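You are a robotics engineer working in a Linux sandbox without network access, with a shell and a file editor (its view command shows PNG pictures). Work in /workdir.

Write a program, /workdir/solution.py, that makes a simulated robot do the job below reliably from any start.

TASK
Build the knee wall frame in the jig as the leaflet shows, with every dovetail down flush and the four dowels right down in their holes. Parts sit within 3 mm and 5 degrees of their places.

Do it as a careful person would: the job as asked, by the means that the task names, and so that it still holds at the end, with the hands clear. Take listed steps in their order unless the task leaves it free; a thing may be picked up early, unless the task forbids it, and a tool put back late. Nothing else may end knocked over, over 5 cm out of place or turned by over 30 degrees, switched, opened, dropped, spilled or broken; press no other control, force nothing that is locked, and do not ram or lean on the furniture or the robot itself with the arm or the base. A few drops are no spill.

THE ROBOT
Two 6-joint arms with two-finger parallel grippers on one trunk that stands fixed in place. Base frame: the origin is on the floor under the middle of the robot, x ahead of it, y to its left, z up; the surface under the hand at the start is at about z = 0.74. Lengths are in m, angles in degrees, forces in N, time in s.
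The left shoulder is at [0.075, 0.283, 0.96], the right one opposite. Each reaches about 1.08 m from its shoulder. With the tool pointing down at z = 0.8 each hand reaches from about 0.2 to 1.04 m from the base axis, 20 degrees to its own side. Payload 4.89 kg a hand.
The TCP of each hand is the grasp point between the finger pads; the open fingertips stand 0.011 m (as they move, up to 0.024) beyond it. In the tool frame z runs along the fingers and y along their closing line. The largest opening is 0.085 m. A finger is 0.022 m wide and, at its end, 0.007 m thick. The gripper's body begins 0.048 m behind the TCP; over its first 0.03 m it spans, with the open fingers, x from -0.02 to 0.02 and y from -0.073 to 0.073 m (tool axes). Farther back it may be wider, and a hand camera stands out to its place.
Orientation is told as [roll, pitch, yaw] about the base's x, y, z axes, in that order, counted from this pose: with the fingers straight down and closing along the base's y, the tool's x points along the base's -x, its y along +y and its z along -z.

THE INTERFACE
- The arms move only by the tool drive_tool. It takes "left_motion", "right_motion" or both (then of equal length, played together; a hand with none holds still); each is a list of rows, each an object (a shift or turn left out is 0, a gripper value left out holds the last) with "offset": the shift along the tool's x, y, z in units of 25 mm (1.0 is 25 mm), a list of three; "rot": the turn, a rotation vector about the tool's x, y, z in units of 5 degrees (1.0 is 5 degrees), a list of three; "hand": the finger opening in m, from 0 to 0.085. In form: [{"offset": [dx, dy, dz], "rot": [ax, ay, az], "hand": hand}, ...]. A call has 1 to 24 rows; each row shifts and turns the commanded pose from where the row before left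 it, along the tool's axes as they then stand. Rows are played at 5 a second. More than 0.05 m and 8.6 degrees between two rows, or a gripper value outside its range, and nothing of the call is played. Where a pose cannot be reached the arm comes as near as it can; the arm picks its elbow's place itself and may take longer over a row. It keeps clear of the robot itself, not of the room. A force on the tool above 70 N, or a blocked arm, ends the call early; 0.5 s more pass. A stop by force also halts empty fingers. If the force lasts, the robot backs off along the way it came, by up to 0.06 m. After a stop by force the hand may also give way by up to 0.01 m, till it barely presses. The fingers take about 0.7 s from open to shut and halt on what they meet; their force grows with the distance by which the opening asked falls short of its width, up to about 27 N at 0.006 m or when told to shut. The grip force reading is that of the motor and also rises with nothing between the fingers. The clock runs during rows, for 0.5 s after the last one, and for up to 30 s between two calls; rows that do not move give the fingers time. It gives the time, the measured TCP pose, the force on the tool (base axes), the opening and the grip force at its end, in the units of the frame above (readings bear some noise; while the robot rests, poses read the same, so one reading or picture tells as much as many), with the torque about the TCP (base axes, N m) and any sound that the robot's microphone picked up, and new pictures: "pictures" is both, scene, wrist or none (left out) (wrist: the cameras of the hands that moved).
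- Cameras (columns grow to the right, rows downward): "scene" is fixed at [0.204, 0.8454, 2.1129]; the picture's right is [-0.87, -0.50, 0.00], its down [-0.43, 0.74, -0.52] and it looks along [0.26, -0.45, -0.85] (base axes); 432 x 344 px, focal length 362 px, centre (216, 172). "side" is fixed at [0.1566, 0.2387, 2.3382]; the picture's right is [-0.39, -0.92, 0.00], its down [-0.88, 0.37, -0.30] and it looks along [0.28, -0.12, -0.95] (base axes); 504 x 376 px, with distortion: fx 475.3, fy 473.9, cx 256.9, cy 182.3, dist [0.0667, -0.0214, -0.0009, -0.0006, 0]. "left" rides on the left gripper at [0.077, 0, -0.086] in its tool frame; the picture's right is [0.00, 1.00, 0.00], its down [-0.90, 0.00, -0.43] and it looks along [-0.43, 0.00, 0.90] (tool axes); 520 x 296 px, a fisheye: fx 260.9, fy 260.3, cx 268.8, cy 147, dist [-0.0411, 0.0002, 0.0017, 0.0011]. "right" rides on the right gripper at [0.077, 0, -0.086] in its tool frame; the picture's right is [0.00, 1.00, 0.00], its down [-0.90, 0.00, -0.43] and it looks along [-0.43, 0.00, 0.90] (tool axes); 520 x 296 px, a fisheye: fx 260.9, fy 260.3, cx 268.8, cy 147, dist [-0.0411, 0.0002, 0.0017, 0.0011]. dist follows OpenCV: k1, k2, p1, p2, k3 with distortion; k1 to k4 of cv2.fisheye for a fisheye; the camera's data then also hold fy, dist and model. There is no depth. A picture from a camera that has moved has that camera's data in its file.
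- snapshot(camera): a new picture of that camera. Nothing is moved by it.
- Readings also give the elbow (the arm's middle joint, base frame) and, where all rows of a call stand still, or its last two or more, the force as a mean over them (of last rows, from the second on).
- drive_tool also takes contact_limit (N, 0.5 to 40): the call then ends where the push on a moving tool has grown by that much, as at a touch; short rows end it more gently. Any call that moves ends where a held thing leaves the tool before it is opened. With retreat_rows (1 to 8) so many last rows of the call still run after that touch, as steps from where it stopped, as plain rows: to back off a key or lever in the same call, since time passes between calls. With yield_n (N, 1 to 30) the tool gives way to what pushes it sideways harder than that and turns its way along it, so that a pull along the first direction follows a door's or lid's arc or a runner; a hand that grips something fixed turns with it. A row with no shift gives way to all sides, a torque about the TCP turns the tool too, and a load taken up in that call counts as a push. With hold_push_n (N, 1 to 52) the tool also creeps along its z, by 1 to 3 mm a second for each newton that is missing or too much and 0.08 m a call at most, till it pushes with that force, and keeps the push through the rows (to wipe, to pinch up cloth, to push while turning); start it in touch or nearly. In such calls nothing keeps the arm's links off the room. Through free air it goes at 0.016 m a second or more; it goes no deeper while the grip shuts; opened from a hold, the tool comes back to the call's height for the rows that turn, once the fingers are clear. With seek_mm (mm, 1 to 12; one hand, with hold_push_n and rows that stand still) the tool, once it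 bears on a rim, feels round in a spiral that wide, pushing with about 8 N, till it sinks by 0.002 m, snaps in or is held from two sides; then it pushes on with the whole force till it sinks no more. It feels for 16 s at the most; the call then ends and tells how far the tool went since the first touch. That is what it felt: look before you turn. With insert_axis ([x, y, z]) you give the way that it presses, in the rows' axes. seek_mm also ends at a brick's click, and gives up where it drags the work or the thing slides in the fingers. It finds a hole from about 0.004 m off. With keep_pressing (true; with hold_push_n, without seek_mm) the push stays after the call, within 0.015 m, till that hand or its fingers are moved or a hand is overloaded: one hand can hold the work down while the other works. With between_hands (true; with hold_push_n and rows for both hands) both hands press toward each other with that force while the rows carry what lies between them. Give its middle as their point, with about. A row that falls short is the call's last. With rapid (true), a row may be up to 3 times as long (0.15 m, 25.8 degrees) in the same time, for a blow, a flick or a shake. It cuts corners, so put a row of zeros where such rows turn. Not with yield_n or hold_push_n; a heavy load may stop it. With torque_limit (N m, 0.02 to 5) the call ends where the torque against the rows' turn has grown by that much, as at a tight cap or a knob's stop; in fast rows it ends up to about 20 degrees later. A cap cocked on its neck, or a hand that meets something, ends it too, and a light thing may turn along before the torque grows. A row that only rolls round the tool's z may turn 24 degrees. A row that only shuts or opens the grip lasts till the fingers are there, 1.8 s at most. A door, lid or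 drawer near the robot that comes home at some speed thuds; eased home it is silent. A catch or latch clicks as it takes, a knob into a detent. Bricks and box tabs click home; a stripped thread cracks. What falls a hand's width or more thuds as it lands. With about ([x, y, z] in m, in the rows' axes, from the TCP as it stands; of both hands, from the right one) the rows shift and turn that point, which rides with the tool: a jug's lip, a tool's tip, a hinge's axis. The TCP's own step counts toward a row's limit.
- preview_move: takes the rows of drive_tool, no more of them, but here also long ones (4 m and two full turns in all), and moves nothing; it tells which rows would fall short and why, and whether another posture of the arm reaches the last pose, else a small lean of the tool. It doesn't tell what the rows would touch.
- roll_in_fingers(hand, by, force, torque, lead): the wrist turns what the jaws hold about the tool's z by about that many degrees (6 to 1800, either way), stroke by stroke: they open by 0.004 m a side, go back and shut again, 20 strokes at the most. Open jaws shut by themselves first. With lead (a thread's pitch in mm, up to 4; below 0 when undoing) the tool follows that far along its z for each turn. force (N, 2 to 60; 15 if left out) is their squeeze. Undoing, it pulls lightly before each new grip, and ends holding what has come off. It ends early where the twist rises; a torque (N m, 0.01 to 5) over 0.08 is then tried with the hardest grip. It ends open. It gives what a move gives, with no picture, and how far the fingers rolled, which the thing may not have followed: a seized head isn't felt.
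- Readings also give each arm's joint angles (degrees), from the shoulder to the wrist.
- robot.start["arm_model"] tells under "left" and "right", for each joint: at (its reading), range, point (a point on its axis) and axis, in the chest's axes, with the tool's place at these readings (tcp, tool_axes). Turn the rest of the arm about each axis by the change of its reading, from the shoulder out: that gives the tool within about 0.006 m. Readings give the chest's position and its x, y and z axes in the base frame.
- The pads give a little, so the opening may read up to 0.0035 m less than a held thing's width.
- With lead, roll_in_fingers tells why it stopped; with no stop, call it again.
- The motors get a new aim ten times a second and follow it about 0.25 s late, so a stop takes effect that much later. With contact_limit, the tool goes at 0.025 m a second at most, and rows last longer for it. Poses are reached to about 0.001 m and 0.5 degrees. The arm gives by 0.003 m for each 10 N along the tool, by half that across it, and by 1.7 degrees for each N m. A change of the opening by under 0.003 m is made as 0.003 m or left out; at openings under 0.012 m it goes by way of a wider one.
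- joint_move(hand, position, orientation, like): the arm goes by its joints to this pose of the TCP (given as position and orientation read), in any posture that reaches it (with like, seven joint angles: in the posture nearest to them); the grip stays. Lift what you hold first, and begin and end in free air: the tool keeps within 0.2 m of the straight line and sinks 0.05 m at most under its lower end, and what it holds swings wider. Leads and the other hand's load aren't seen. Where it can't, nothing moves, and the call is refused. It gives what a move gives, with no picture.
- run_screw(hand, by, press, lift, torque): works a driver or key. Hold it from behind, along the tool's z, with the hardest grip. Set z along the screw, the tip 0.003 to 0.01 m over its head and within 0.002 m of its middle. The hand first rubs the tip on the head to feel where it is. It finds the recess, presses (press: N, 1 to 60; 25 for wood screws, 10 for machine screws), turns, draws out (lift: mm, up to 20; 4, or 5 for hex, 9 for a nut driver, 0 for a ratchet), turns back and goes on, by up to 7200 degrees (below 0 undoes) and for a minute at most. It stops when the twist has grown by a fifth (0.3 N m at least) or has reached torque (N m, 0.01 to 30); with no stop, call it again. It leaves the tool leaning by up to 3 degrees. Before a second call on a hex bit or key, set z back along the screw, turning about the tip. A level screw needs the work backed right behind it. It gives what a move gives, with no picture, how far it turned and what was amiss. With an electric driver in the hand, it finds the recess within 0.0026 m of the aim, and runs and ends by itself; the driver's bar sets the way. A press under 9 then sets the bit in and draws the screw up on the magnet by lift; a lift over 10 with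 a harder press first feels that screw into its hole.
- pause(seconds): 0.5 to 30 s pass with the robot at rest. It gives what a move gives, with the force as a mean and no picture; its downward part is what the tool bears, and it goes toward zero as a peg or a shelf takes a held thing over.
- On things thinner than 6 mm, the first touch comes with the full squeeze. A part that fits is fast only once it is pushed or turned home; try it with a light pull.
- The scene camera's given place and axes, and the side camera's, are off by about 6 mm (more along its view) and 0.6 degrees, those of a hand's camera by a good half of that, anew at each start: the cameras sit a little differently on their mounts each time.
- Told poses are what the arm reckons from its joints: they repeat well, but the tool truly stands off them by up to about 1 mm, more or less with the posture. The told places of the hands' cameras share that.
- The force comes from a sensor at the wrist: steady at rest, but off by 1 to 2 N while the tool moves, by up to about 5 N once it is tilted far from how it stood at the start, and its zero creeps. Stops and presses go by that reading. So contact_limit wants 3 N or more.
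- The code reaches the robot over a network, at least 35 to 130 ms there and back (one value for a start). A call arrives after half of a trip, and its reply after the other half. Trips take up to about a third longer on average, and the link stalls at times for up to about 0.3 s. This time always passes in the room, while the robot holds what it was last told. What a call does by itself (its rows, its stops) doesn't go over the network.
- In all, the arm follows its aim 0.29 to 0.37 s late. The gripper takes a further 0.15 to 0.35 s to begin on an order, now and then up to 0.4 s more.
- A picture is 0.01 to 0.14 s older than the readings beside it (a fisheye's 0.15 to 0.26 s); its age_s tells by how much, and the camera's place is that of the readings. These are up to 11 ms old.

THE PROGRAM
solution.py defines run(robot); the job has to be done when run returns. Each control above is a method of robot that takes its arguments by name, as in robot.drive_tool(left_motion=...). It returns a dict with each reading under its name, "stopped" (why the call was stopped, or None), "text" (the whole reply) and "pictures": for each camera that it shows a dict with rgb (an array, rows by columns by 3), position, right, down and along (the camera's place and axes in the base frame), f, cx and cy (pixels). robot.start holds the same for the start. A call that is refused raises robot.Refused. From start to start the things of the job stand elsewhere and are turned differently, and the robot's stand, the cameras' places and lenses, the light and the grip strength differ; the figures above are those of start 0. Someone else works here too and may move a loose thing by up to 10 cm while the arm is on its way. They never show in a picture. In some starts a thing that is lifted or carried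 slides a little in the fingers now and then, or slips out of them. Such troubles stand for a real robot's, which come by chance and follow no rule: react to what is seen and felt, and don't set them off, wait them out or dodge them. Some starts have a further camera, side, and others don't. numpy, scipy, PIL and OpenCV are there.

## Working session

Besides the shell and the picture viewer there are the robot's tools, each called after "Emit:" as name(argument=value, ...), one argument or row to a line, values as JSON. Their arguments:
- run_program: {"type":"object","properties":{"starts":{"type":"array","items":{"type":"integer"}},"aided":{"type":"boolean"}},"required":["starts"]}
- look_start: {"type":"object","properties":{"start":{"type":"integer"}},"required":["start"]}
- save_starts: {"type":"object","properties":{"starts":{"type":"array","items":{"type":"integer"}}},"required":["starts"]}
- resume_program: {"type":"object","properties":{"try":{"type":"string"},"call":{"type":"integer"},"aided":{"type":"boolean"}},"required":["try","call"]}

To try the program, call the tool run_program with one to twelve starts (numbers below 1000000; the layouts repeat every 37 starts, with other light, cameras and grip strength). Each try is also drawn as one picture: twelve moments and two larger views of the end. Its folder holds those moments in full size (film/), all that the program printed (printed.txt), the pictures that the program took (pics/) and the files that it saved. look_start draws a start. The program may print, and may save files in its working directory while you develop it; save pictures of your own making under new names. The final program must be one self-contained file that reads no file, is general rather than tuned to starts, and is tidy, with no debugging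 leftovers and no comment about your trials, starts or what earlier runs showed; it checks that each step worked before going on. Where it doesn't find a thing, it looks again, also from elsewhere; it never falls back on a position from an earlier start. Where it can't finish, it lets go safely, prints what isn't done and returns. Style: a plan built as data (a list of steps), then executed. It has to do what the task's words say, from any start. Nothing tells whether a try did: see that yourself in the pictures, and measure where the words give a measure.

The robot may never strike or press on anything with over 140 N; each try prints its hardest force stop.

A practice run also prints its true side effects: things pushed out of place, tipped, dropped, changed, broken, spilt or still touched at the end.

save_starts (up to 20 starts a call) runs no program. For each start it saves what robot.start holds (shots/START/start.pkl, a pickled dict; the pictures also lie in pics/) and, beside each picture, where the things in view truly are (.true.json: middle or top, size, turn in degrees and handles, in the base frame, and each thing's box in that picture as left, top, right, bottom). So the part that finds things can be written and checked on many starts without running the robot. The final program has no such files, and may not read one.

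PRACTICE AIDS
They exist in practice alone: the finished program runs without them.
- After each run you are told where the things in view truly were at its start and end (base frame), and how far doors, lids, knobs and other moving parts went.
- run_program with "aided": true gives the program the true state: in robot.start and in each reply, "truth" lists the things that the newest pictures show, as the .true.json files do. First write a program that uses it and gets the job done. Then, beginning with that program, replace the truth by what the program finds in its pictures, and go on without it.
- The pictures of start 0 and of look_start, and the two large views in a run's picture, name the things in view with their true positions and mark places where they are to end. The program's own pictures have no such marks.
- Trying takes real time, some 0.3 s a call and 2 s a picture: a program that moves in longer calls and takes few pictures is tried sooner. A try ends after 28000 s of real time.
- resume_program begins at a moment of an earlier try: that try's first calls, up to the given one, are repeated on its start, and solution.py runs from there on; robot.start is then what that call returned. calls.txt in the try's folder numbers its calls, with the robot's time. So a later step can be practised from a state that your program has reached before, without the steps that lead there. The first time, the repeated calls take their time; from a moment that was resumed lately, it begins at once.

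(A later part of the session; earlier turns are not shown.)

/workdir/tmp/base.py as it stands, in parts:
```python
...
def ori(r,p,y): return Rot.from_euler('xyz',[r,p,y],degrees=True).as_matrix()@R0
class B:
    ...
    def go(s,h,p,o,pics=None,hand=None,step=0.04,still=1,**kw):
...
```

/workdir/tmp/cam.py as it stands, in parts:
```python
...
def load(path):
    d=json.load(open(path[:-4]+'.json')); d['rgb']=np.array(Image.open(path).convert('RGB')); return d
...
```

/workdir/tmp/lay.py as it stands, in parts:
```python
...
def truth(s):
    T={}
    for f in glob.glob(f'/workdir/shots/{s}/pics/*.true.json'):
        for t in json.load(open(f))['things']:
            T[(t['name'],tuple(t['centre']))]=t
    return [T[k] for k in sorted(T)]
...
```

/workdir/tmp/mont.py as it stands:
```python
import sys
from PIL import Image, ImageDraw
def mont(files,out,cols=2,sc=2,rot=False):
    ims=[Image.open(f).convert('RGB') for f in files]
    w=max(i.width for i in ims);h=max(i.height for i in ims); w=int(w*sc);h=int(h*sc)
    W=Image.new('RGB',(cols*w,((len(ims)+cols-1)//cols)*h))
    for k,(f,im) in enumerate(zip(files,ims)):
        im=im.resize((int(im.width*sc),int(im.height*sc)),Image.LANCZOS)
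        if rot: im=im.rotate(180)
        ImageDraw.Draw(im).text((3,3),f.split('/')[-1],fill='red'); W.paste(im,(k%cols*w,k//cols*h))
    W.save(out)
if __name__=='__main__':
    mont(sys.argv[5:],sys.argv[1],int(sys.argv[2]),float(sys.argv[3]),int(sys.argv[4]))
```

```bash
cd /workdir; python3 - <<'E'
import re
L=open('runs/005_start0/printed.txt').read().split('\n')
def sh(l): return re.sub(r'\s+',' ',l.replace('right go','R').replace('left go','L').replace(', ',' ').replace(' None','').replace(' []',''))[:190]
for l in L[:62]:
    if 'chest' not in l: print(sh(l))
print('...')
for l in L[62:]:
    if '==' in l or 'press' in l or ('0.798' in l[:40]) or 'grip' in l or '0.84 ]' in l or '0.835]' in l: print(sh(l))
E
```

```text
R [ 0.55 -0.24 0.95] -> [0.5503 -0.2398 0.95] [0.0 -0.1 0.0] F [0.0 -0.3 0.1] T [0.06 0.01 0.0] gap 0.0853 0.0 t 1.7
 still [0.5504 -0.2399 0.9501] [0.0 -0.1 0.0] F [0.0 -0.7 0.1] T [0.12 0.0 0.0] gap 0.0853 0.0 t 2.5
 still [0.5504 -0.2398 0.9501] [0.0 -0.1 0.0] F [0.1 -0.7 0.2] T [0.11 0.02 -0.01] gap 0.0853 0.1 t 3.4
 still [0.5504 -0.2399 0.9501] [0.0 -0.1 0.0] F [-0.3 -0.7 0.2] T [0.12 -0.04 -0.01] gap 0.0853 0.1 t 4.3
 0.5mm [0.5496 -0.2407 0.9501] [0.0 -0.1 0.0] F [-0.1 -0.3 0.3] T [0.05 0.0 0.0] gap 0.0853 0.1 t 5.2
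 0.5mm [0.5497 -0.2406 0.9501] [0.0 -0.1 0.0] F [0.1 -0.5 0.0] T [0.08 0.02 0.0] gap 0.0853 0.1 t 6.1
 0.5mm [0.5482 -0.2399 0.9502] [0.0 -0.1 0.0] F [0.4 0.2 0.1] T [-0.02 0.07 -0.01] gap 0.0853 0.1 t 7.0
 0.2deg [0.5483 -0.24 0.9501] [0.0 -0.1 0.0] F [0.6 0.2 0.0] T [-0.03 0.09 0.0] gap 0.0853 0.1 t 7.9
 0.2deg [0.5483 -0.24 0.9502] [0.0 -0.1 -0.5] F [0.6 0.0 -0.1] T [0.0 0.08 -0.01] gap 0.0853 0.1 t 8.8
 0.2deg [0.5483 -0.24 0.9502] [0.0 -0.1 -0.5] F [0.4 0.2 -0.2] T [-0.02 0.06 -0.01] gap 0.0853 0.0 t 9.7
L [0.4 0.6 1.05] -> [0.3993 0.6004 1.0503] [-0.1 -0.1 0.0] F [1.0 0.2 0.4] T [0.0 0.13 0.01] gap 0.0853 0.1 t 12.4
== right plate 10.303142309188843
R [ 0.5557 -0.2395 0.9 ] -> [0.5558 -0.2402 0.9001] [0.0 0.1 0.0] F [-0.8 0.0 0.2] T [0.01 -0.12 -0.01] gap 0.0525 0.0 t 13.7
R [ 0.5557 -0.2395 0.791 ] -> [0.5553 -0.2393 0.7906] [0.0 0.1 0.0] F [-0.5 -0.2 0.3] T [0.04 -0.07 0.0] gap 0.0525 0.1 t 15.8
 grip [0.5554 -0.2391 0.7907] [0.0 0.1 0.0] F [-1.2 0.1 1.8] T [0.02 0.16 -0.01] gap 0.038 26.8 t 17.8
R [ 0.5557 -0.2395 0.882 ] -> [0.5554 -0.24 0.8822] [0.0 0.1 0.0] F [-0.4 -0.1 -6.0] T [0.01 -0.03 -0.02] gap 0.038 27.0 t 20.1
R [0.756 0.05 0.882] -> [0.756 0.0498 0.8823] [-0.2 -0.2 89.9] F [-0.5 -0.4 -4.6] T [0.05 -0.07 -0.01] gap 0.038 26.7 t 23.4
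 truth [([0.565 0.362 0.772] -180.0 0 [0.74 0.803]) ([0.756 0.05 0.863] 90.0 0 [0.829 0.896])]
R [0.756 0.05 0.83 ] -> [0.757 0.0499 0.8312] [0.1 0.0 89.8] F [0.2 -0.2 -4.6] T [0.0 0.04 0.0] gap 0.038 26.5 t 24.9
R [0.756 0.05 0.798] -> [0.7563 0.0495 0.803] [0.0 0.5 90.0] F [-2.8 -0.9 7.1] T [-0.15 0.11 -0.01] gap 0.038 27.1 t 27.1
 truth [([0.565 0.362 0.772] -180.0 0 [0.74 0.803]) ([0.756 0.05 0.783] 90.0 0 [0.752 0.815])]
 press [0.7563 0.0495 0.8029] [-0.1 0.4 90.0] F [-6.9 -3.3 19.8] T [-0.13 0.15 -0.01] gap 0.038 27.3 t 29.0
 open [0.7564 0.0495 0.8029] [-0.1 0.4 90.0] F [-0.1 0.2 0.3] T [-0.03 -0.01 -0.01] gap 0.0516 0.1 t 31.4
R [0.756 0.05 0.93 ] -> [0.7556 0.0493 0.917] [0.1 -0.1 90.0] F [0.1 0.1 0.1] T [-0.01 0.02 -0.02] gap 0.0516 0.0 t 33.2
 truth [([0.565 0.362 0.772] -180.0 0 [0.74 0.803]) ([0.756 0.05 0.784] 90.0 0 [0.752 0.815])]
== left plate 37.043100118637085
R [ 0.4 -0.6 1.05] -> [0.4012 -0.6009 1.0474] [0.4 -0.1 0.2] F [0.2 0.8 -0.2] T [-0.1 0.05 -0.02] gap 0.0516 0.0 t 37.9
L [0.565 0.362 0.9 ] -> [0.5649 0.361 0.9002] [0.0 0.0 0.0] F [0.1 0.3 -0.5] T [-0.04 0.02 0.01] gap 0.0525 0.1 t 40.6
L [0.565 0.362 0.791] -> [0.565 0.3633 0.7909] [0.0 0.0 0.0] F [0.5 0.5 0.6] T [-0.07 0.08 0.01] gap 0.0525 0.0 t 42.7
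 grip [0.5648 0.3628 0.7911] [-0.1 0.0 0.0] F [0.7 0.4 0.7] T [-0.06 0.04 0.0] gap 0.038 26.7 t 44.8
L [0.565 0.362 0.882] -> [0.5652 0.3617 0.882] [0.2 0.1 0.0] F [0.2 0.3 0.0] T [-0.06 0.04 0.0] gap 0.0052 1.9 t 46.5 stopped in row 6 (left hand): the held thing left the tool; the commande
L [0.394 0.05 0.882] -> [0.3936 0.0496 0.882] [-0.1 0.1 90.0] F [0.0 0.4 0.7] T [-0.04 0.01 0.01] gap 0.0 21.6 t 49.7
 truth [([0.565 0.366 0.772] -179.0 0 [0.74 0.803]) ([0.756 0.05 0.784] 90.0 0 [0.752 0.815])]
L [0.394 0.05 0.83 ] -> [0.3948 0.0502 0.8299] [-0.1 0.1 89.9] F [0.2 0.2 1.0] T [-0.04 0.03 0.01] gap 0.0 21.7 t 51.2
L [0.394 0.05 0.798] -> [0.3942 0.0504 0.7982] [-0.1 0.1 89.9] F [1.1 0.2 0.9] T [-0.04 0.16 0.02] gap 0.0 21.9 t 53.5
 truth [([0.565 0.366 0.772] -179.0 0 [0.74 0.803]) ([0.756 0.05 0.784] 90.0 0 [0.752 0.815])]
 press [0.3937 0.0507 0.7758] [-0.1 0.0 89.9] F [-3.1 3.1 12.0] T [0.06 0.06 0.02] gap 0.0 21.5 t 55.4
 open [0.3937 0.0508 0.7759] [-0.1 0.0 89.9] F [0.3 0.7 0.2] T [-0.1 0.05 0.01] gap 0.0519 0.0 t 57.5
L [0.394 0.05 0.93 ] -> [0.3948 0.0493 0.9265] [0.3 0.0 90.4] F [0.5 0.7 0.2] T [-0.09 0.09 0.0] gap 0.0519 0.2 t 59.6
 truth [([0.565 0.366 0.772] -179.0 0 [0.74 0.803]) ([0.756 0.05 0.784] 90.0 0 [0.752 0.815])]
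== right end 66.69290781021118
L [0.4 0.6 1.05] -> [0.4012 0.6003 1.0503] [0.2 0.1 -0.1] F [0.1 0.1 0.1] T [-0.02 0.02 0.02] gap 0.0519 0.2 t 63.7
R [ 0.5507 -0.3158 0.9 ] -> [0.5504 -0.3156 0.8999] [-0.2 0.1 2.7] F [-0.6 -0.4 0.6] T [0.06 -0.08 -0.01] gap 0.0516 0.1 t 66.3
R [ 0.5507 -0.3158 0.791 ] -> [0.5507 -0.3157 0.7912] [0.1 -0.2 3.2] F [-0.6 -0.8 0.6] T [0.12 -0.08 0.01] gap 0.0516 0.1 t 68.4
 grip [0.5507 -0.3156 0.7913] [0.1 -0.2 3.2] F [0.4 -0.2 0.4] T [0.06 -0.03 0.01] gap 0.038 26.8 t 70.1
R [ 0.5507 -0.3158 0.882 ] -> [0.5508 -0.3158 0.882] [-0.1 0.2 2.7] F [-0.1 0.3 -4.0] T [-0.03 -0.02 -0.03] gap 0.038 26.8 t 72.4
R [ 0.575 -0.171 0.882] -> [0.575 -0.1705 0.8818] [0.3 -0.1 0.2] F [-0.4 -0.3 -3.7] T [0.05 -0.06 -0.01] gap 0.038 26.5 t 74.2
 truth [([0.52 0.513 0.772] 0.0 0 [0.74 0.803]) ([0.576 -0.171 0.862] 180.0 0 [0.83 0.894])]
R [ 0.575 -0.171 0.872] -> [0.5749 -0.1709 0.8726] [-0.2 -0.3 -0.3] F [-0.5 0.3 -3.2] T [-0.02 -0.07 0.0] gap 0.038 26.7 t 75.3
R [ 0.575 -0.171 0.798] -> [0.5747 -0.1715 0.8034] [0.2 0.0 0.3] F [-0.2 -0.3 -2.4] T [0.06 -0.12 0.01] gap 0.038 26.3 t 79.3 stopped in row 16 (right hand): the force on the tool changed by
 truth [([0.52 0.513 0.772] 0.0 0 [0.74 0.803]) ([0.575 -0.172 0.784] -180.0 0 [0.752 0.815])]
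 press [0.5751 -0.1715 0.8019] [0.2 -0.1 0.1] F [-5.1 -1.5 19.7] T [-0.06 0.14 -0.05] gap 0.038 26.7 t 81.2
 open [0.5751 -0.1716 0.8019] [0.2 0.0 0.2] F [-0.3 -0.1 0.5] T [0.03 -0.05 0.01] gap 0.0528 0.0 t 83.1
R [ 0.575 -0.171 0.93 ] -> [0.5749 -0.1711 0.9205] [0.2 0.0 0.2] F [-0.2 -0.3 -0.1] T [0.06 -0.04 -0.02] gap 0.0528 0.0 t 85.0
 truth [([0.52 0.513 0.772] 0.0 0 [0.74 0.803]) ([0.575 -0.172 0.784] -180.0 0 [0.752 0.815])]
== right jamb 100.60334968566895
R [ 0.5265 -0.411 0.9 ] -> [0.5263 -0.4107 0.9005] [-0.2 0.1 1.3] F [-0.2 -0.1 0.4] T [0.03 -0.01 0.0] gap 0.0528 0.1 t 87.3
R [ 0.5265 -0.411 0.791 ] -> [0.527 -0.4111 0.7914] [0.1 -0.1 1.3] F [-0.6 0.3 0.5] T [-0.03 -0.07 -0.01] gap 0.0528 0.1 t 89.4
 grip [0.5269 -0.4109 0.7913] [0.1 -0.1 1.3] F [-1.1 0.7 1.6] T [-0.02 0.09 -0.02] gap 0.038 27.3 t 91.6
...
R [ 0.575 -0.051 0.798] -> [0.5755 -0.0513 0.8034] [0.0 0.0 179.9] F [-0.3 0.2 -2.5] T [0.03 -0.06 0.06] gap 0.038 26.5 t 105.5 stopped in row 16 (right hand): the force on the tool changed 
 press [0.5761 -0.0512 0.8018] [-0.1 0.1 179.9] F [-4.9 -2.8 18.3] T [-0.01 0.09 0.09] gap 0.038 27.1 t 107.4
== left jamb 133.11625862121582
 grip [0.5969 0.4358 0.7922] [-0.1 0.0 5.1] F [0.6 0.0 0.8] T [0.01 -0.18 0.0] gap 0.038 26.8 t 125.0
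L [0.575 0.151 0.798] -> [0.5757 0.1503 0.8041] [0.1 -0.1 0.1] F [0.5 -0.9 -1.7] T [0.07 -0.06 -0.04] gap 0.038 26.9 t 134.8 stopped in row 16 (left hand): the force on the tool changed by a
 press [0.5763 0.1502 0.8023] [0.1 -0.2 0.1] F [-3.1 1.1 19.2] T [0.12 0.36 -0.03] gap 0.038 26.8 t 136.7
== left end 165.2163450717926
 grip [0.5201 0.5127 0.7909] [-0.1 0.3 0.0] F [0.4 0.7 0.3] T [-0.03 -0.2 -0.01] gap 0.038 27.0 t 147.5
L [0.575 0.271 0.798] -> [0.5759 0.2713 0.8032] [-0.1 0.2 0.0] F [0.3 0.2 -1.9] T [-0.07 -0.11 -0.05] gap 0.038 27.1 t 157.3 stopped in row 17 (left hand): the force on the tool changed by a
 press [0.5758 0.2714 0.8017] [0.0 0.0 0.0] F [-5.3 1.4 19.2] T [-0.06 0.16 -0.13] gap 0.038 26.2 t 159.2
== left nog 194.17980217933655
 grip [0.779 0.6351 0.7924] [0.1 -0.1 75.9] F [-0.1 -0.2 1.3] T [0.04 0.01 0.0] gap 0.038 26.4 t 170.7
L [0.575 0.211 0.798] -> [0.5754 0.2112 0.8043] [0.0 0.0 89.7] F [0.7 -0.5 0.8] T [0.09 0.12 -0.01] gap 0.038 26.3 t 181.1 stopped in row 16 (left hand): the force on the tool changed by as 
 press [0.5756 0.211 0.8011] [-0.1 0.0 89.7] F [-4.9 0.1 21.2] T [0.18 0.25 0.01] gap 0.038 26.6 t 183.0
== left rail 219.54776287078857
 grip [0.4353 0.6311 0.7906] [0.0 0.1 -3.1] F [-0.9 -0.6 1.9] T [0.04 -0.08 0.02] gap 0.038 26.4 t 194.2
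L [0.663 0.05 0.798] -> [0.6633 0.0499 0.8024] [0.1 0.2 -90.0] F [0.9 0.0 1.5] T [-0.14 0.12 0.05] gap 0.038 27.0 t 205.7 stopped in row 16 (left hand): the force on the tool changed by as m
 press [0.6634 0.0494 0.8003] [0.2 0.2 -89.9] F [-4.3 2.2 20.8] T [0.09 0.33 0.07] gap 0.038 27.0 t 207.6
== right nog 246.3698649406433
 grip [0.889 -0.3482 0.7919] [-0.3 -0.1 1.2] F [0.2 -0.1 0.0] T [-0.03 0.01 0.01] gap 0.038 26.5 t 224.1
R [ 0.575 -0.111 0.798] -> [0.5755 -0.1109 0.8039] [0.0 -0.1 89.9] F [-0.4 -0.3 1.3] T [0.04 -0.01 -0.03] gap 0.038 26.5 t 234.5 stopped in row 16 (right hand): the force on the tool changed
 press [0.5755 -0.1104 0.8001] [0.0 -0.2 89.9] F [-4.8 -1.7 19.9] T [-0.03 0.09 -0.02] gap 0.038 27.1 t 236.4
== right rail 280.1214408874512
 grip [0.6091 -0.5556 0.7908] [0.1 -0.3 -49.3] F [-0.4 0.4 0.5] T [-0.08 -0.04 -0.02] gap 0.038 26.8 t 248.7
R [0.487 0.05 0.798] -> [0.4875 0.0504 0.8028] [-0.1 0.1 -90.0] F [0.5 -0.4 1.6] T [-0.1 0.04 -0.03] gap 0.038 26.4 t 260.0 stopped in row 16 (right hand): the force on the tool changed by a
 press [0.4877 0.0511 0.7994] [0.0 0.2 -90.0] F [-4.2 -3.3 20.7] T [-0.1 0.1 0.05] gap 0.038 26.8 t 261.9
== right jack 313.6053137779236
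 grip [0.3756 -0.5276 0.7908] [-0.1 -0.1 50.0] F [-0.1 0.0 0.0] T [0.01 -0.04 0.01] gap 0.038 26.5 t 274.4
R [0.4405 0.05 0.798 ] -> [0.4397 0.0496 0.8363] [0.0 -0.1 0.3] F [-1.4 0.3 -1.5] T [-0.03 0.13 0.0] gap 0.038 27.0 t 284.4 stopped in row 10 (right hand): the force on the tool changed by a
 press [0.4373 0.0505 0.8212] [0.1 0.1 0.2] F [-12.1 -0.4 9.3] T [-0.04 0.12 -0.06] gap 0.038 26.8 t 286.3
== left jack 342.9988443851471
 grip [0.6352 0.6049 0.792] [0.0 -0.1 6.2] F [0.9 0.5 0.9] T [-0.07 0.13 0.01] gap 0.038 26.2 t 300.8
L [0.7095 0.05 0.798 ] -> [0.7099 0.0497 0.8037] [0.0 -0.2 0.0] F [-1.4 0.5 11.0] T [0.11 0.24 -0.02] gap 0.038 26.4 t 311.9
 press [0.7105 0.0498 0.8002] [-0.1 -0.7 0.0] F [-1.1 0.9 21.4] T [0.07 0.13 0.02] gap 0.038 27.1 t 313.8
 grip [0.845 -0.1476 0.8149] [0.0 0.0 0.2] F [0.3 0.3 0.4] T [-0.02 0.04 0.0] gap 0.0119 26.6 t 329.5
R [ 0.763 -0.111 0.84 ] -> [0.7638 -0.1107 0.8449] [0.0 0.0 -0.3] F [1.1 0.2 1.3] T [-0.02 0.04 -0.01] gap 0.0119 26.6 t 336.4 stopped in row 12 (right hand): the force on the tool changed b
R [ 0.763 -0.111 0.835] -> [0.7631 -0.1111 0.8641] [0.0 -0.1 0.2] F [0.3 0.1 1.2] T [-0.03 0.04 0.01] gap 0.0 17.2 t 342.7 stopped in row 6 (right hand): the force on the tool changed by as 
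 press [0.7636 -0.111 0.8638] [0.1 -0.6 0.2] F [-4.4 -0.9 29.1] T [-0.09 0.16 0.01] gap 0.0 16.8 t 345.0
 grip [0.8456 -0.103 0.8155] [0.0 -0.1 0.2] F [0.0 0.7 0.4] T [0.08 0.01 0.01] gap 0.0119 26.5 t 351.1
R [ 0.387 -0.111 0.84 ] -> [0.3877 -0.1108 0.8399] [-0.1 -0.3 0.2] F [0.1 0.0 0.6] T [0.0 0.02 0.01] gap 0.0119 26.5 t 359.9
R [ 0.387 -0.111 0.835] -> [0.3873 -0.1115 0.8354] [0.3 -0.1 0.2] F [0.5 0.1 0.4] T [-0.01 0.08 -0.01] gap 0.0 21.6 t 367.1
 press [0.3872 -0.1117 0.7875] [0.3 -0.1 0.2] F [-0.1 0.6 0.3] T [-0.07 -0.03 0.01] gap 0.0 21.6 t 369.4
```

View /workdir/runs/005_start0/film.png

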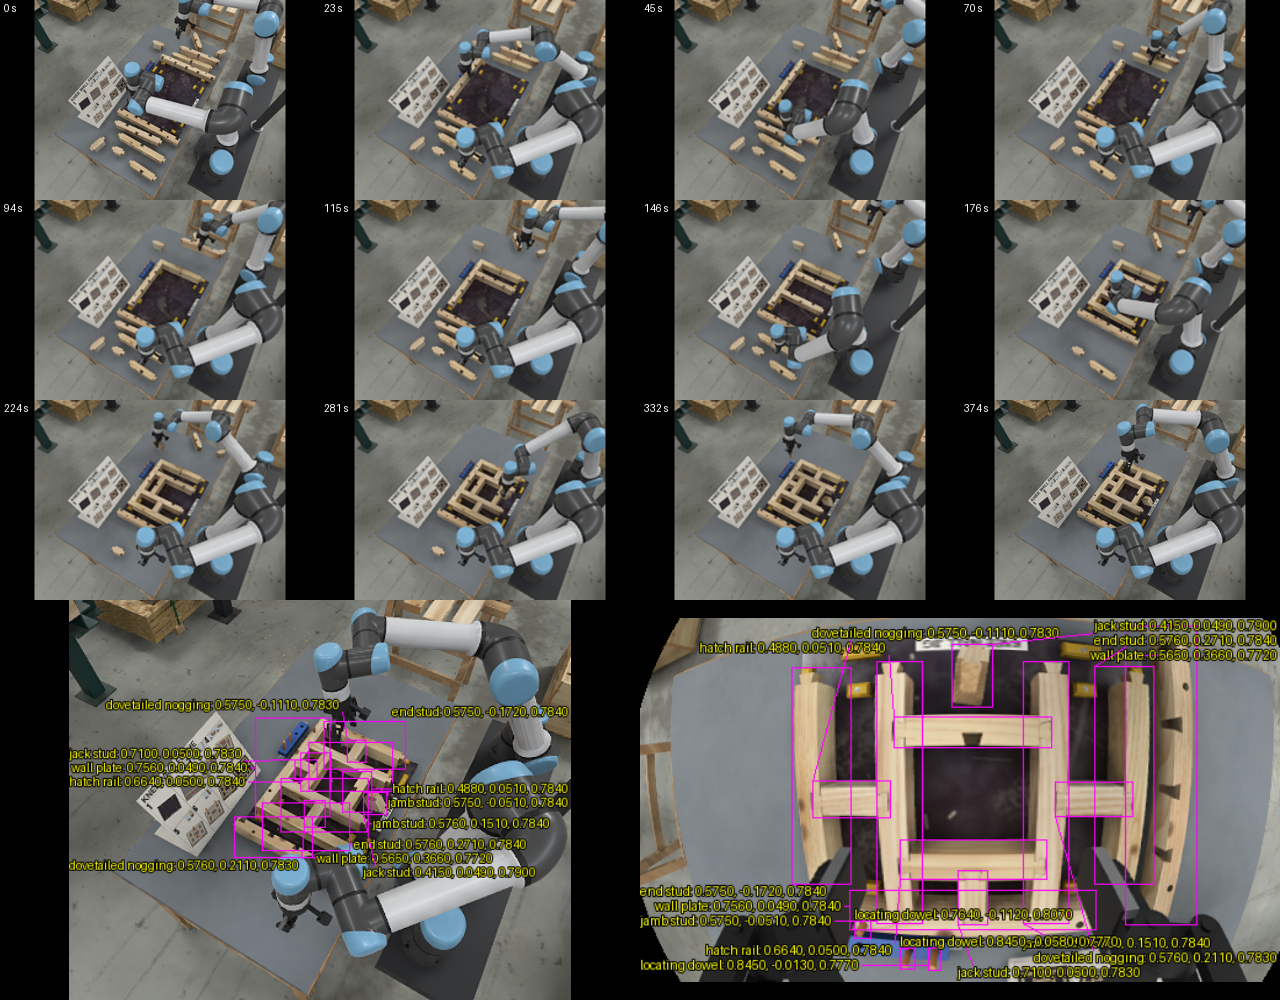

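```bash
cd /workdir; grep -h "stopped" runs/005_start0/printed.txt | sed 's/.*stopped/stopped/' | sort | uniq -c | cut -c1-420 | sed -n '1,2p;$p'; grep -h "left the tool" runs/005_start0/printed.txt | sed 's/.*stopped/stopped/';  P=runs/005_start0/pics; ls $P/*.png | grep -v "true" | xargs -n1 basename | tr '\n' ' '; F=($(ls $P/*.png | tail -n +5)); python3 tmp/mont.py tmp/a.png 4 1 0 ${F[1]} ${F[2]} ${F[9]} ${F[13]} ${F[24]} ${F[25]} ${F[29]} ${F[45]} ${F[47]} ${F[48]} ${F[49]} ${F[50]} ${F[51]} ${F[52]} ${F[56]} ${F[57]}
```

```text
      1 stopped in row 10 (right hand): the force on the tool changed by as much as was asked; the commanded pose now lies on the row's line, as far along as the tool got
      1 stopped in row 12 (right hand): the force on the tool changed by as much as was asked; the commanded pose now lies on the row's line, as far along as the tool got
      1 stopped in row 6 (right hand): the force on the tool changed by as much as was asked; the commanded pose now lies on the row's line, as far along as the tool got
stopped in row 6 (left hand): the held thing left the tool; the commanded pose is now the measured one
000_left.png 000_right.png 000_scene.png 000_side.png 014_right.png 019_right.png 022_right.png 026_right.png 029_left.png 034_left.png 037_left.png 041_left.png 044_right.png 049_right.png 052_right.png 056_right.png 057_right.png 064_right.png 067_right.png 071_right.png 075_left.png 080_left.png 083_left.png 087_left.png 088_left.png 093_left.png 095_left.png 099_left.png 100_left.png 105_left.png 108_left.png 111_left.png 113_left.png 117_left.png 120_left.png 123_left.png 126_right.png 131_right.png 133_right.png 137_right.png 138_right.png 143_right.png 145_right.png 149_right.png 150_right.png 154_right.png 157_right.png 160_right.png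 162_left.png 167_left.png 169_left.png 173_left.png 175_right.png 178_right.png 180_right.png 181_right.png 183_right.png 185_right.png 187_right.png 188_right.png 192_right.png 193_right.png 194_right.png 196_right.png 198_right.png 201_right.png 202_right.png 202_scene.png 
```

View /workdir/tmp/a.png

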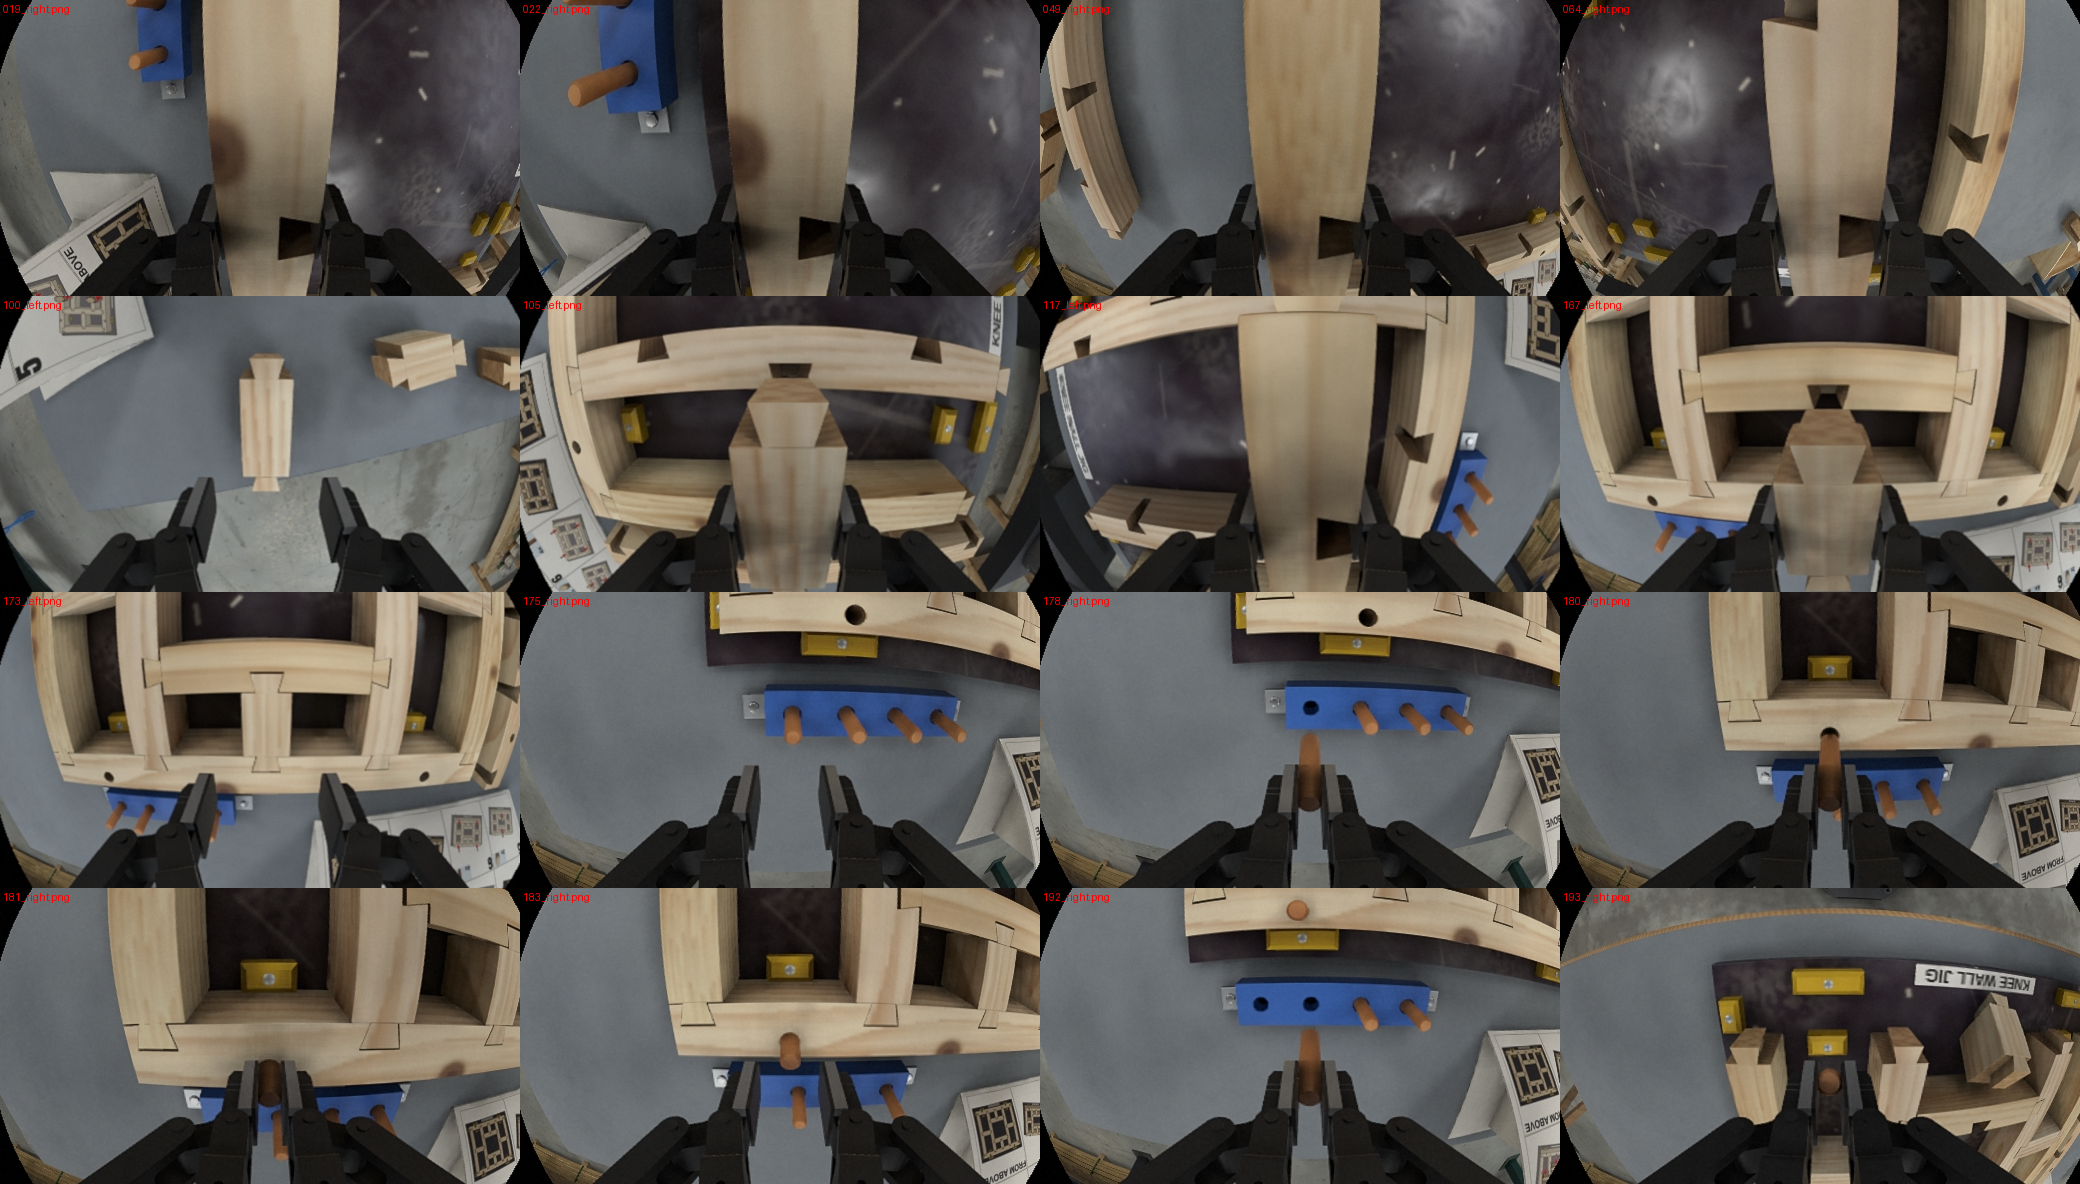

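```bash
cd /workdir; cat > tmp/reach.py <<'E'
import sys,pickle; sys.path.insert(0,'/workdir/tmp')
import numpy as np, cv2
from lay import truth
from base import ori
from scipy.spatial.transform import Rotation as Rot
def rod(v): return cv2.Rodrigues(np.asarray(v,float))[0]
class K:
    def __init__(s,m,o):
        k=[i for i,a in enumerate(m['axis']) if np.any(a)]
        s.a=np.array(m['axis'])[k]; s.a/=np.linalg.norm(s.a,axis=1)[:,None]; s.p=np.array(m['point'])[k]+o; s.at=np.radians(m['at'])[k]; s.rg=np.radians(m['range'])[k]; s.R=np.array(m['tool_axes']).T; s.t=np.array(m['tcp'])+o
    def fk(s,q):
        R=np.eye(3);t=np.zeros(3);A=[];P=[]
        for a,p,d in zip(s.a,s.p,q-s.at):
            A.append(R@a);P.append(R@p+t); r=rod(a*d); t=t+R@(p-r@p); R=R@r
        e=R@s.t+t; A=np.array(A)
        return R@s.R,e,np.vstack([np.cross(A,e-np.array(P)).T,A.T*0.3])
    def ik(s,R,p):
        q=s.at.copy()
        for i in range(40):
            Rq,e,J=s.fk(q); r=np.r_[p-e,0.3*Rot.from_matrix(R@Rq.T).as_rotvec()]
            if np.abs(r).max()<1e-4: q[5]=(q[5]+np.pi)%(2*np.pi)-np.pi; return np.degrees(q)
            d=np.linalg.solve(J.T@J+1e-4*np.eye(6),J.T@r); q=q+d*min(1,0.5/np.abs(d).max()); q[2]=max(q[2],0.05)
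if __name__=='__main__':
  for s in range(37):
    st=pickle.load(open(f'/workdir/shots/{s}/start.pkl','rb')); A={h:K(st['arm_model'][h],st['chest position']) for h in('left','right')}
    T=truth(s); out=[]
    if s==0: print(A['right'].ik(ori(0,0,90),np.array([0.756,0.05,0.882])))
    for t in T:
        c=np.array(t['centre']); best=None
        if np.hypot(c[0]-.06,abs(c[1])-.42)>0.8:
          for tilt in (0,10,20,30,40,50):
            for h in A:
                for y in ([t['yaw'],t['yaw']+180] if 'dowel' not in t['name'] else [20 if h=='right' else -20]):
                    for sg in(1,-1):
                        R=Rot.from_euler('z',y,degrees=True).as_matrix()@ori(0,sg*tilt,0)
                        q=A[h].ik(R,np.r_[c[:2],0.85])
                        if q is not None and q[2]>15 and best is None: best=(h,tilt)
            if best: break
          if best is None or best[1]>0: out.append((t['name'][:5],c[:2].tolist(),best))
        if 'dowel' in t['name']: continue
        a=np.radians(t['yaw']);u=np.array([np.cos(a),np.sin(a)]);v=np.array([-u[1],u[0]])
        g=np.array([[c[:2]+u*i+sg*v*(0.019+d) for i in(-.013,0,.013) for sg in(1,-1)] for d in np.arange(0,0.03,0.001)])
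        m=30
        for o in T:
            if o is t: continue
            b=np.radians(o['yaw']); L=(g-o['centre'][:2])@np.array([[np.cos(b),-np.sin(b)],[np.sin(b),np.cos(b)]])
            ins=((abs(L[...,0])<o['size'][0]/2)&(abs(L[...,1])<o['size'][1]/2)).any(1)
            if ins.any(): m=min(m,ins.argmax())
        if m<22: out.append((t['name'][:5],'gap',int(m)))
    print(s,out)
E
python3 tmp/reach.py
```

```text
[ 24.83023156  54.44264554  47.76262943 102.2166128   89.99655656
 -65.16829051]
0 []
1 []
2 []
3 [('locat', [0.945, -0.203], ('right', 10)), ('locat', [0.945, -0.158], ('right', 10)), ('locat', [0.945, -0.113], ('right', 10))]
4 []
5 [('locat', [0.945, -0.198], ('right', 10)), ('locat', [0.945, -0.153], ('right', 10)), ('locat', [0.945, -0.108], ('right', 10)), ('locat', [0.945, -0.063], ('right', 20))]
6 [('dovet', [1.096, -0.267], None), ('locat', [0.945, -0.203], ('right', 10)), ('locat', [0.945, -0.158], ('right', 10)), ('locat', [0.945, -0.113], ('right', 10))]
7 []
8 [('dovet', [0.976, -0.354], ('right', 10)), ('locat', [0.895, -0.058], ('right', 10)), ('locat', [0.895, -0.013], ('left', 10))]
9 []
10 [('wall ', 'gap', 18)]
11 []
12 [('end s', 'gap', 21), ('jamb ', 'gap', 20)]
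13 [('end s', 'gap', 20)]
14 [('dovet', [1.028, -0.164], None), ('locat', [0.895, -0.053], ('right', 10)), ('locat', [0.895, -0.008], ('left', 10)), ('locat', [0.895, 0.037], ('left', 10))]
15 [('jack ', [0.969, 0.482], ('left', 10)), ('locat', [0.945, -0.198], ('right', 10)), ('locat', [0.945, -0.153], ('right', 10)), ('locat', [0.945, -0.108], ('right', 10)), ('locat', [0.945, -0.063], ('right', 20))]
16 [('jamb ', 'gap', 19), ('wall ', 'gap', 18)]
17 [('end s', 'gap', 19), ('jamb ', 'gap', 18)]
18 [('locat', [0.895, -0.048], ('right', 10)), ('locat', [0.895, -0.003], ('left', 10)), ('locat', [0.895, 0.042], ('left', 10))]
19 [('dovet', [0.972, -0.461], ('right', 10)), ('end s', 'gap', 20), ('jamb ', 'gap', 21), ('locat', [0.945, -0.198], ('right', 10)), ('locat', [0.945, -0.153], ('right', 10)), ('locat', [0.945, -0.108], ('right', 10)), ('locat', [0.945, -0.063], ('right', 20))]
20 []
21 [('dovet', [0.98, -0.332], ('right', 10))]
22 [('dovet', [0.987, -0.388], ('right', 20))]
23 []
24 []
25 []
26 []
27 [('locat', [0.895, -0.048], ('right', 10)), ('locat', [0.895, -0.003], ('left', 10)), ('locat', [0.895, 0.042], ('left', 10))]
28 [('dovet', [0.953, -0.241], ('right', 10))]
29 [('dovet', [0.989, -0.363], ('right', 20)), ('locat', [0.895, -0.053], ('right', 10)), ('locat', [0.895, -0.008], ('left', 10)), ('locat', [0.895, 0.037], ('left', 10))]
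30 [('locat', [0.895, -0.058], ('right', 10)), ('locat', [0.895, -0.013], ('left', 10))]
31 [('dovet', [0.988, -0.315], ('right', 10)), ('locat', [0.895, -0.053], ('right', 10)), ('locat', [0.895, -0.008], ('left', 10))]
32 [('locat', [0.895, -0.048], ('right', 10)), ('locat', [0.895, -0.003], ('left', 10)), ('locat', [0.895, 0.042], ('left', 10))]
33 []
34 [('jack ', 'gap', 18)]
35 []
36 [('dovet', [0.959, -0.039], ('left', 30))]
```

```bash
cd /workdir; cat tmp/base.py > solution.py; cat >> solution.py <<'E'
def run(robot):
    b=B(robot); out=[]
    def view(h,c,yaw,tilt):
        R=Rot.from_euler('z',yaw,degrees=True).as_matrix()@ori(0,tilt,0)
        L=b.go(h,np.array(c)-R@[0.077,0,-0.086],R,'wrist',still=3); out.append((h,L))
    b.go('left',[0.35,0.62,1.1],[0,0,0])
    for h,s,yc in(('right',-1,-0.4),('left',1,0.5)):
        view(h,(0.55,0.05+0.1*s,1.24),0,20)
        view(h,(0.72,yc-0.14*s,1.2),0,0)
        view(h,(0.72,yc+0.10*s,1.2),0,5)
        view(h,(0.45,yc+0.14*s,1.22),0,15)
        view(h,(0.42,yc-0.10*s,1.22),0,20)
        view(h,(0.62,0.05+0.2*s,1.10),-90*s,15)
        view(h,(0.65,yc-0.05*s,1.15),0,20)
        view(h,(0.62,yc-0.05*s,1.15),90*s,15)
        b.go(h,[0.35,0.62*s,1.1],[0,0,0])
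    pickle.dump((robot.start,out),open('survey.pkl','wb'))
E
```

```text
(no output)
```

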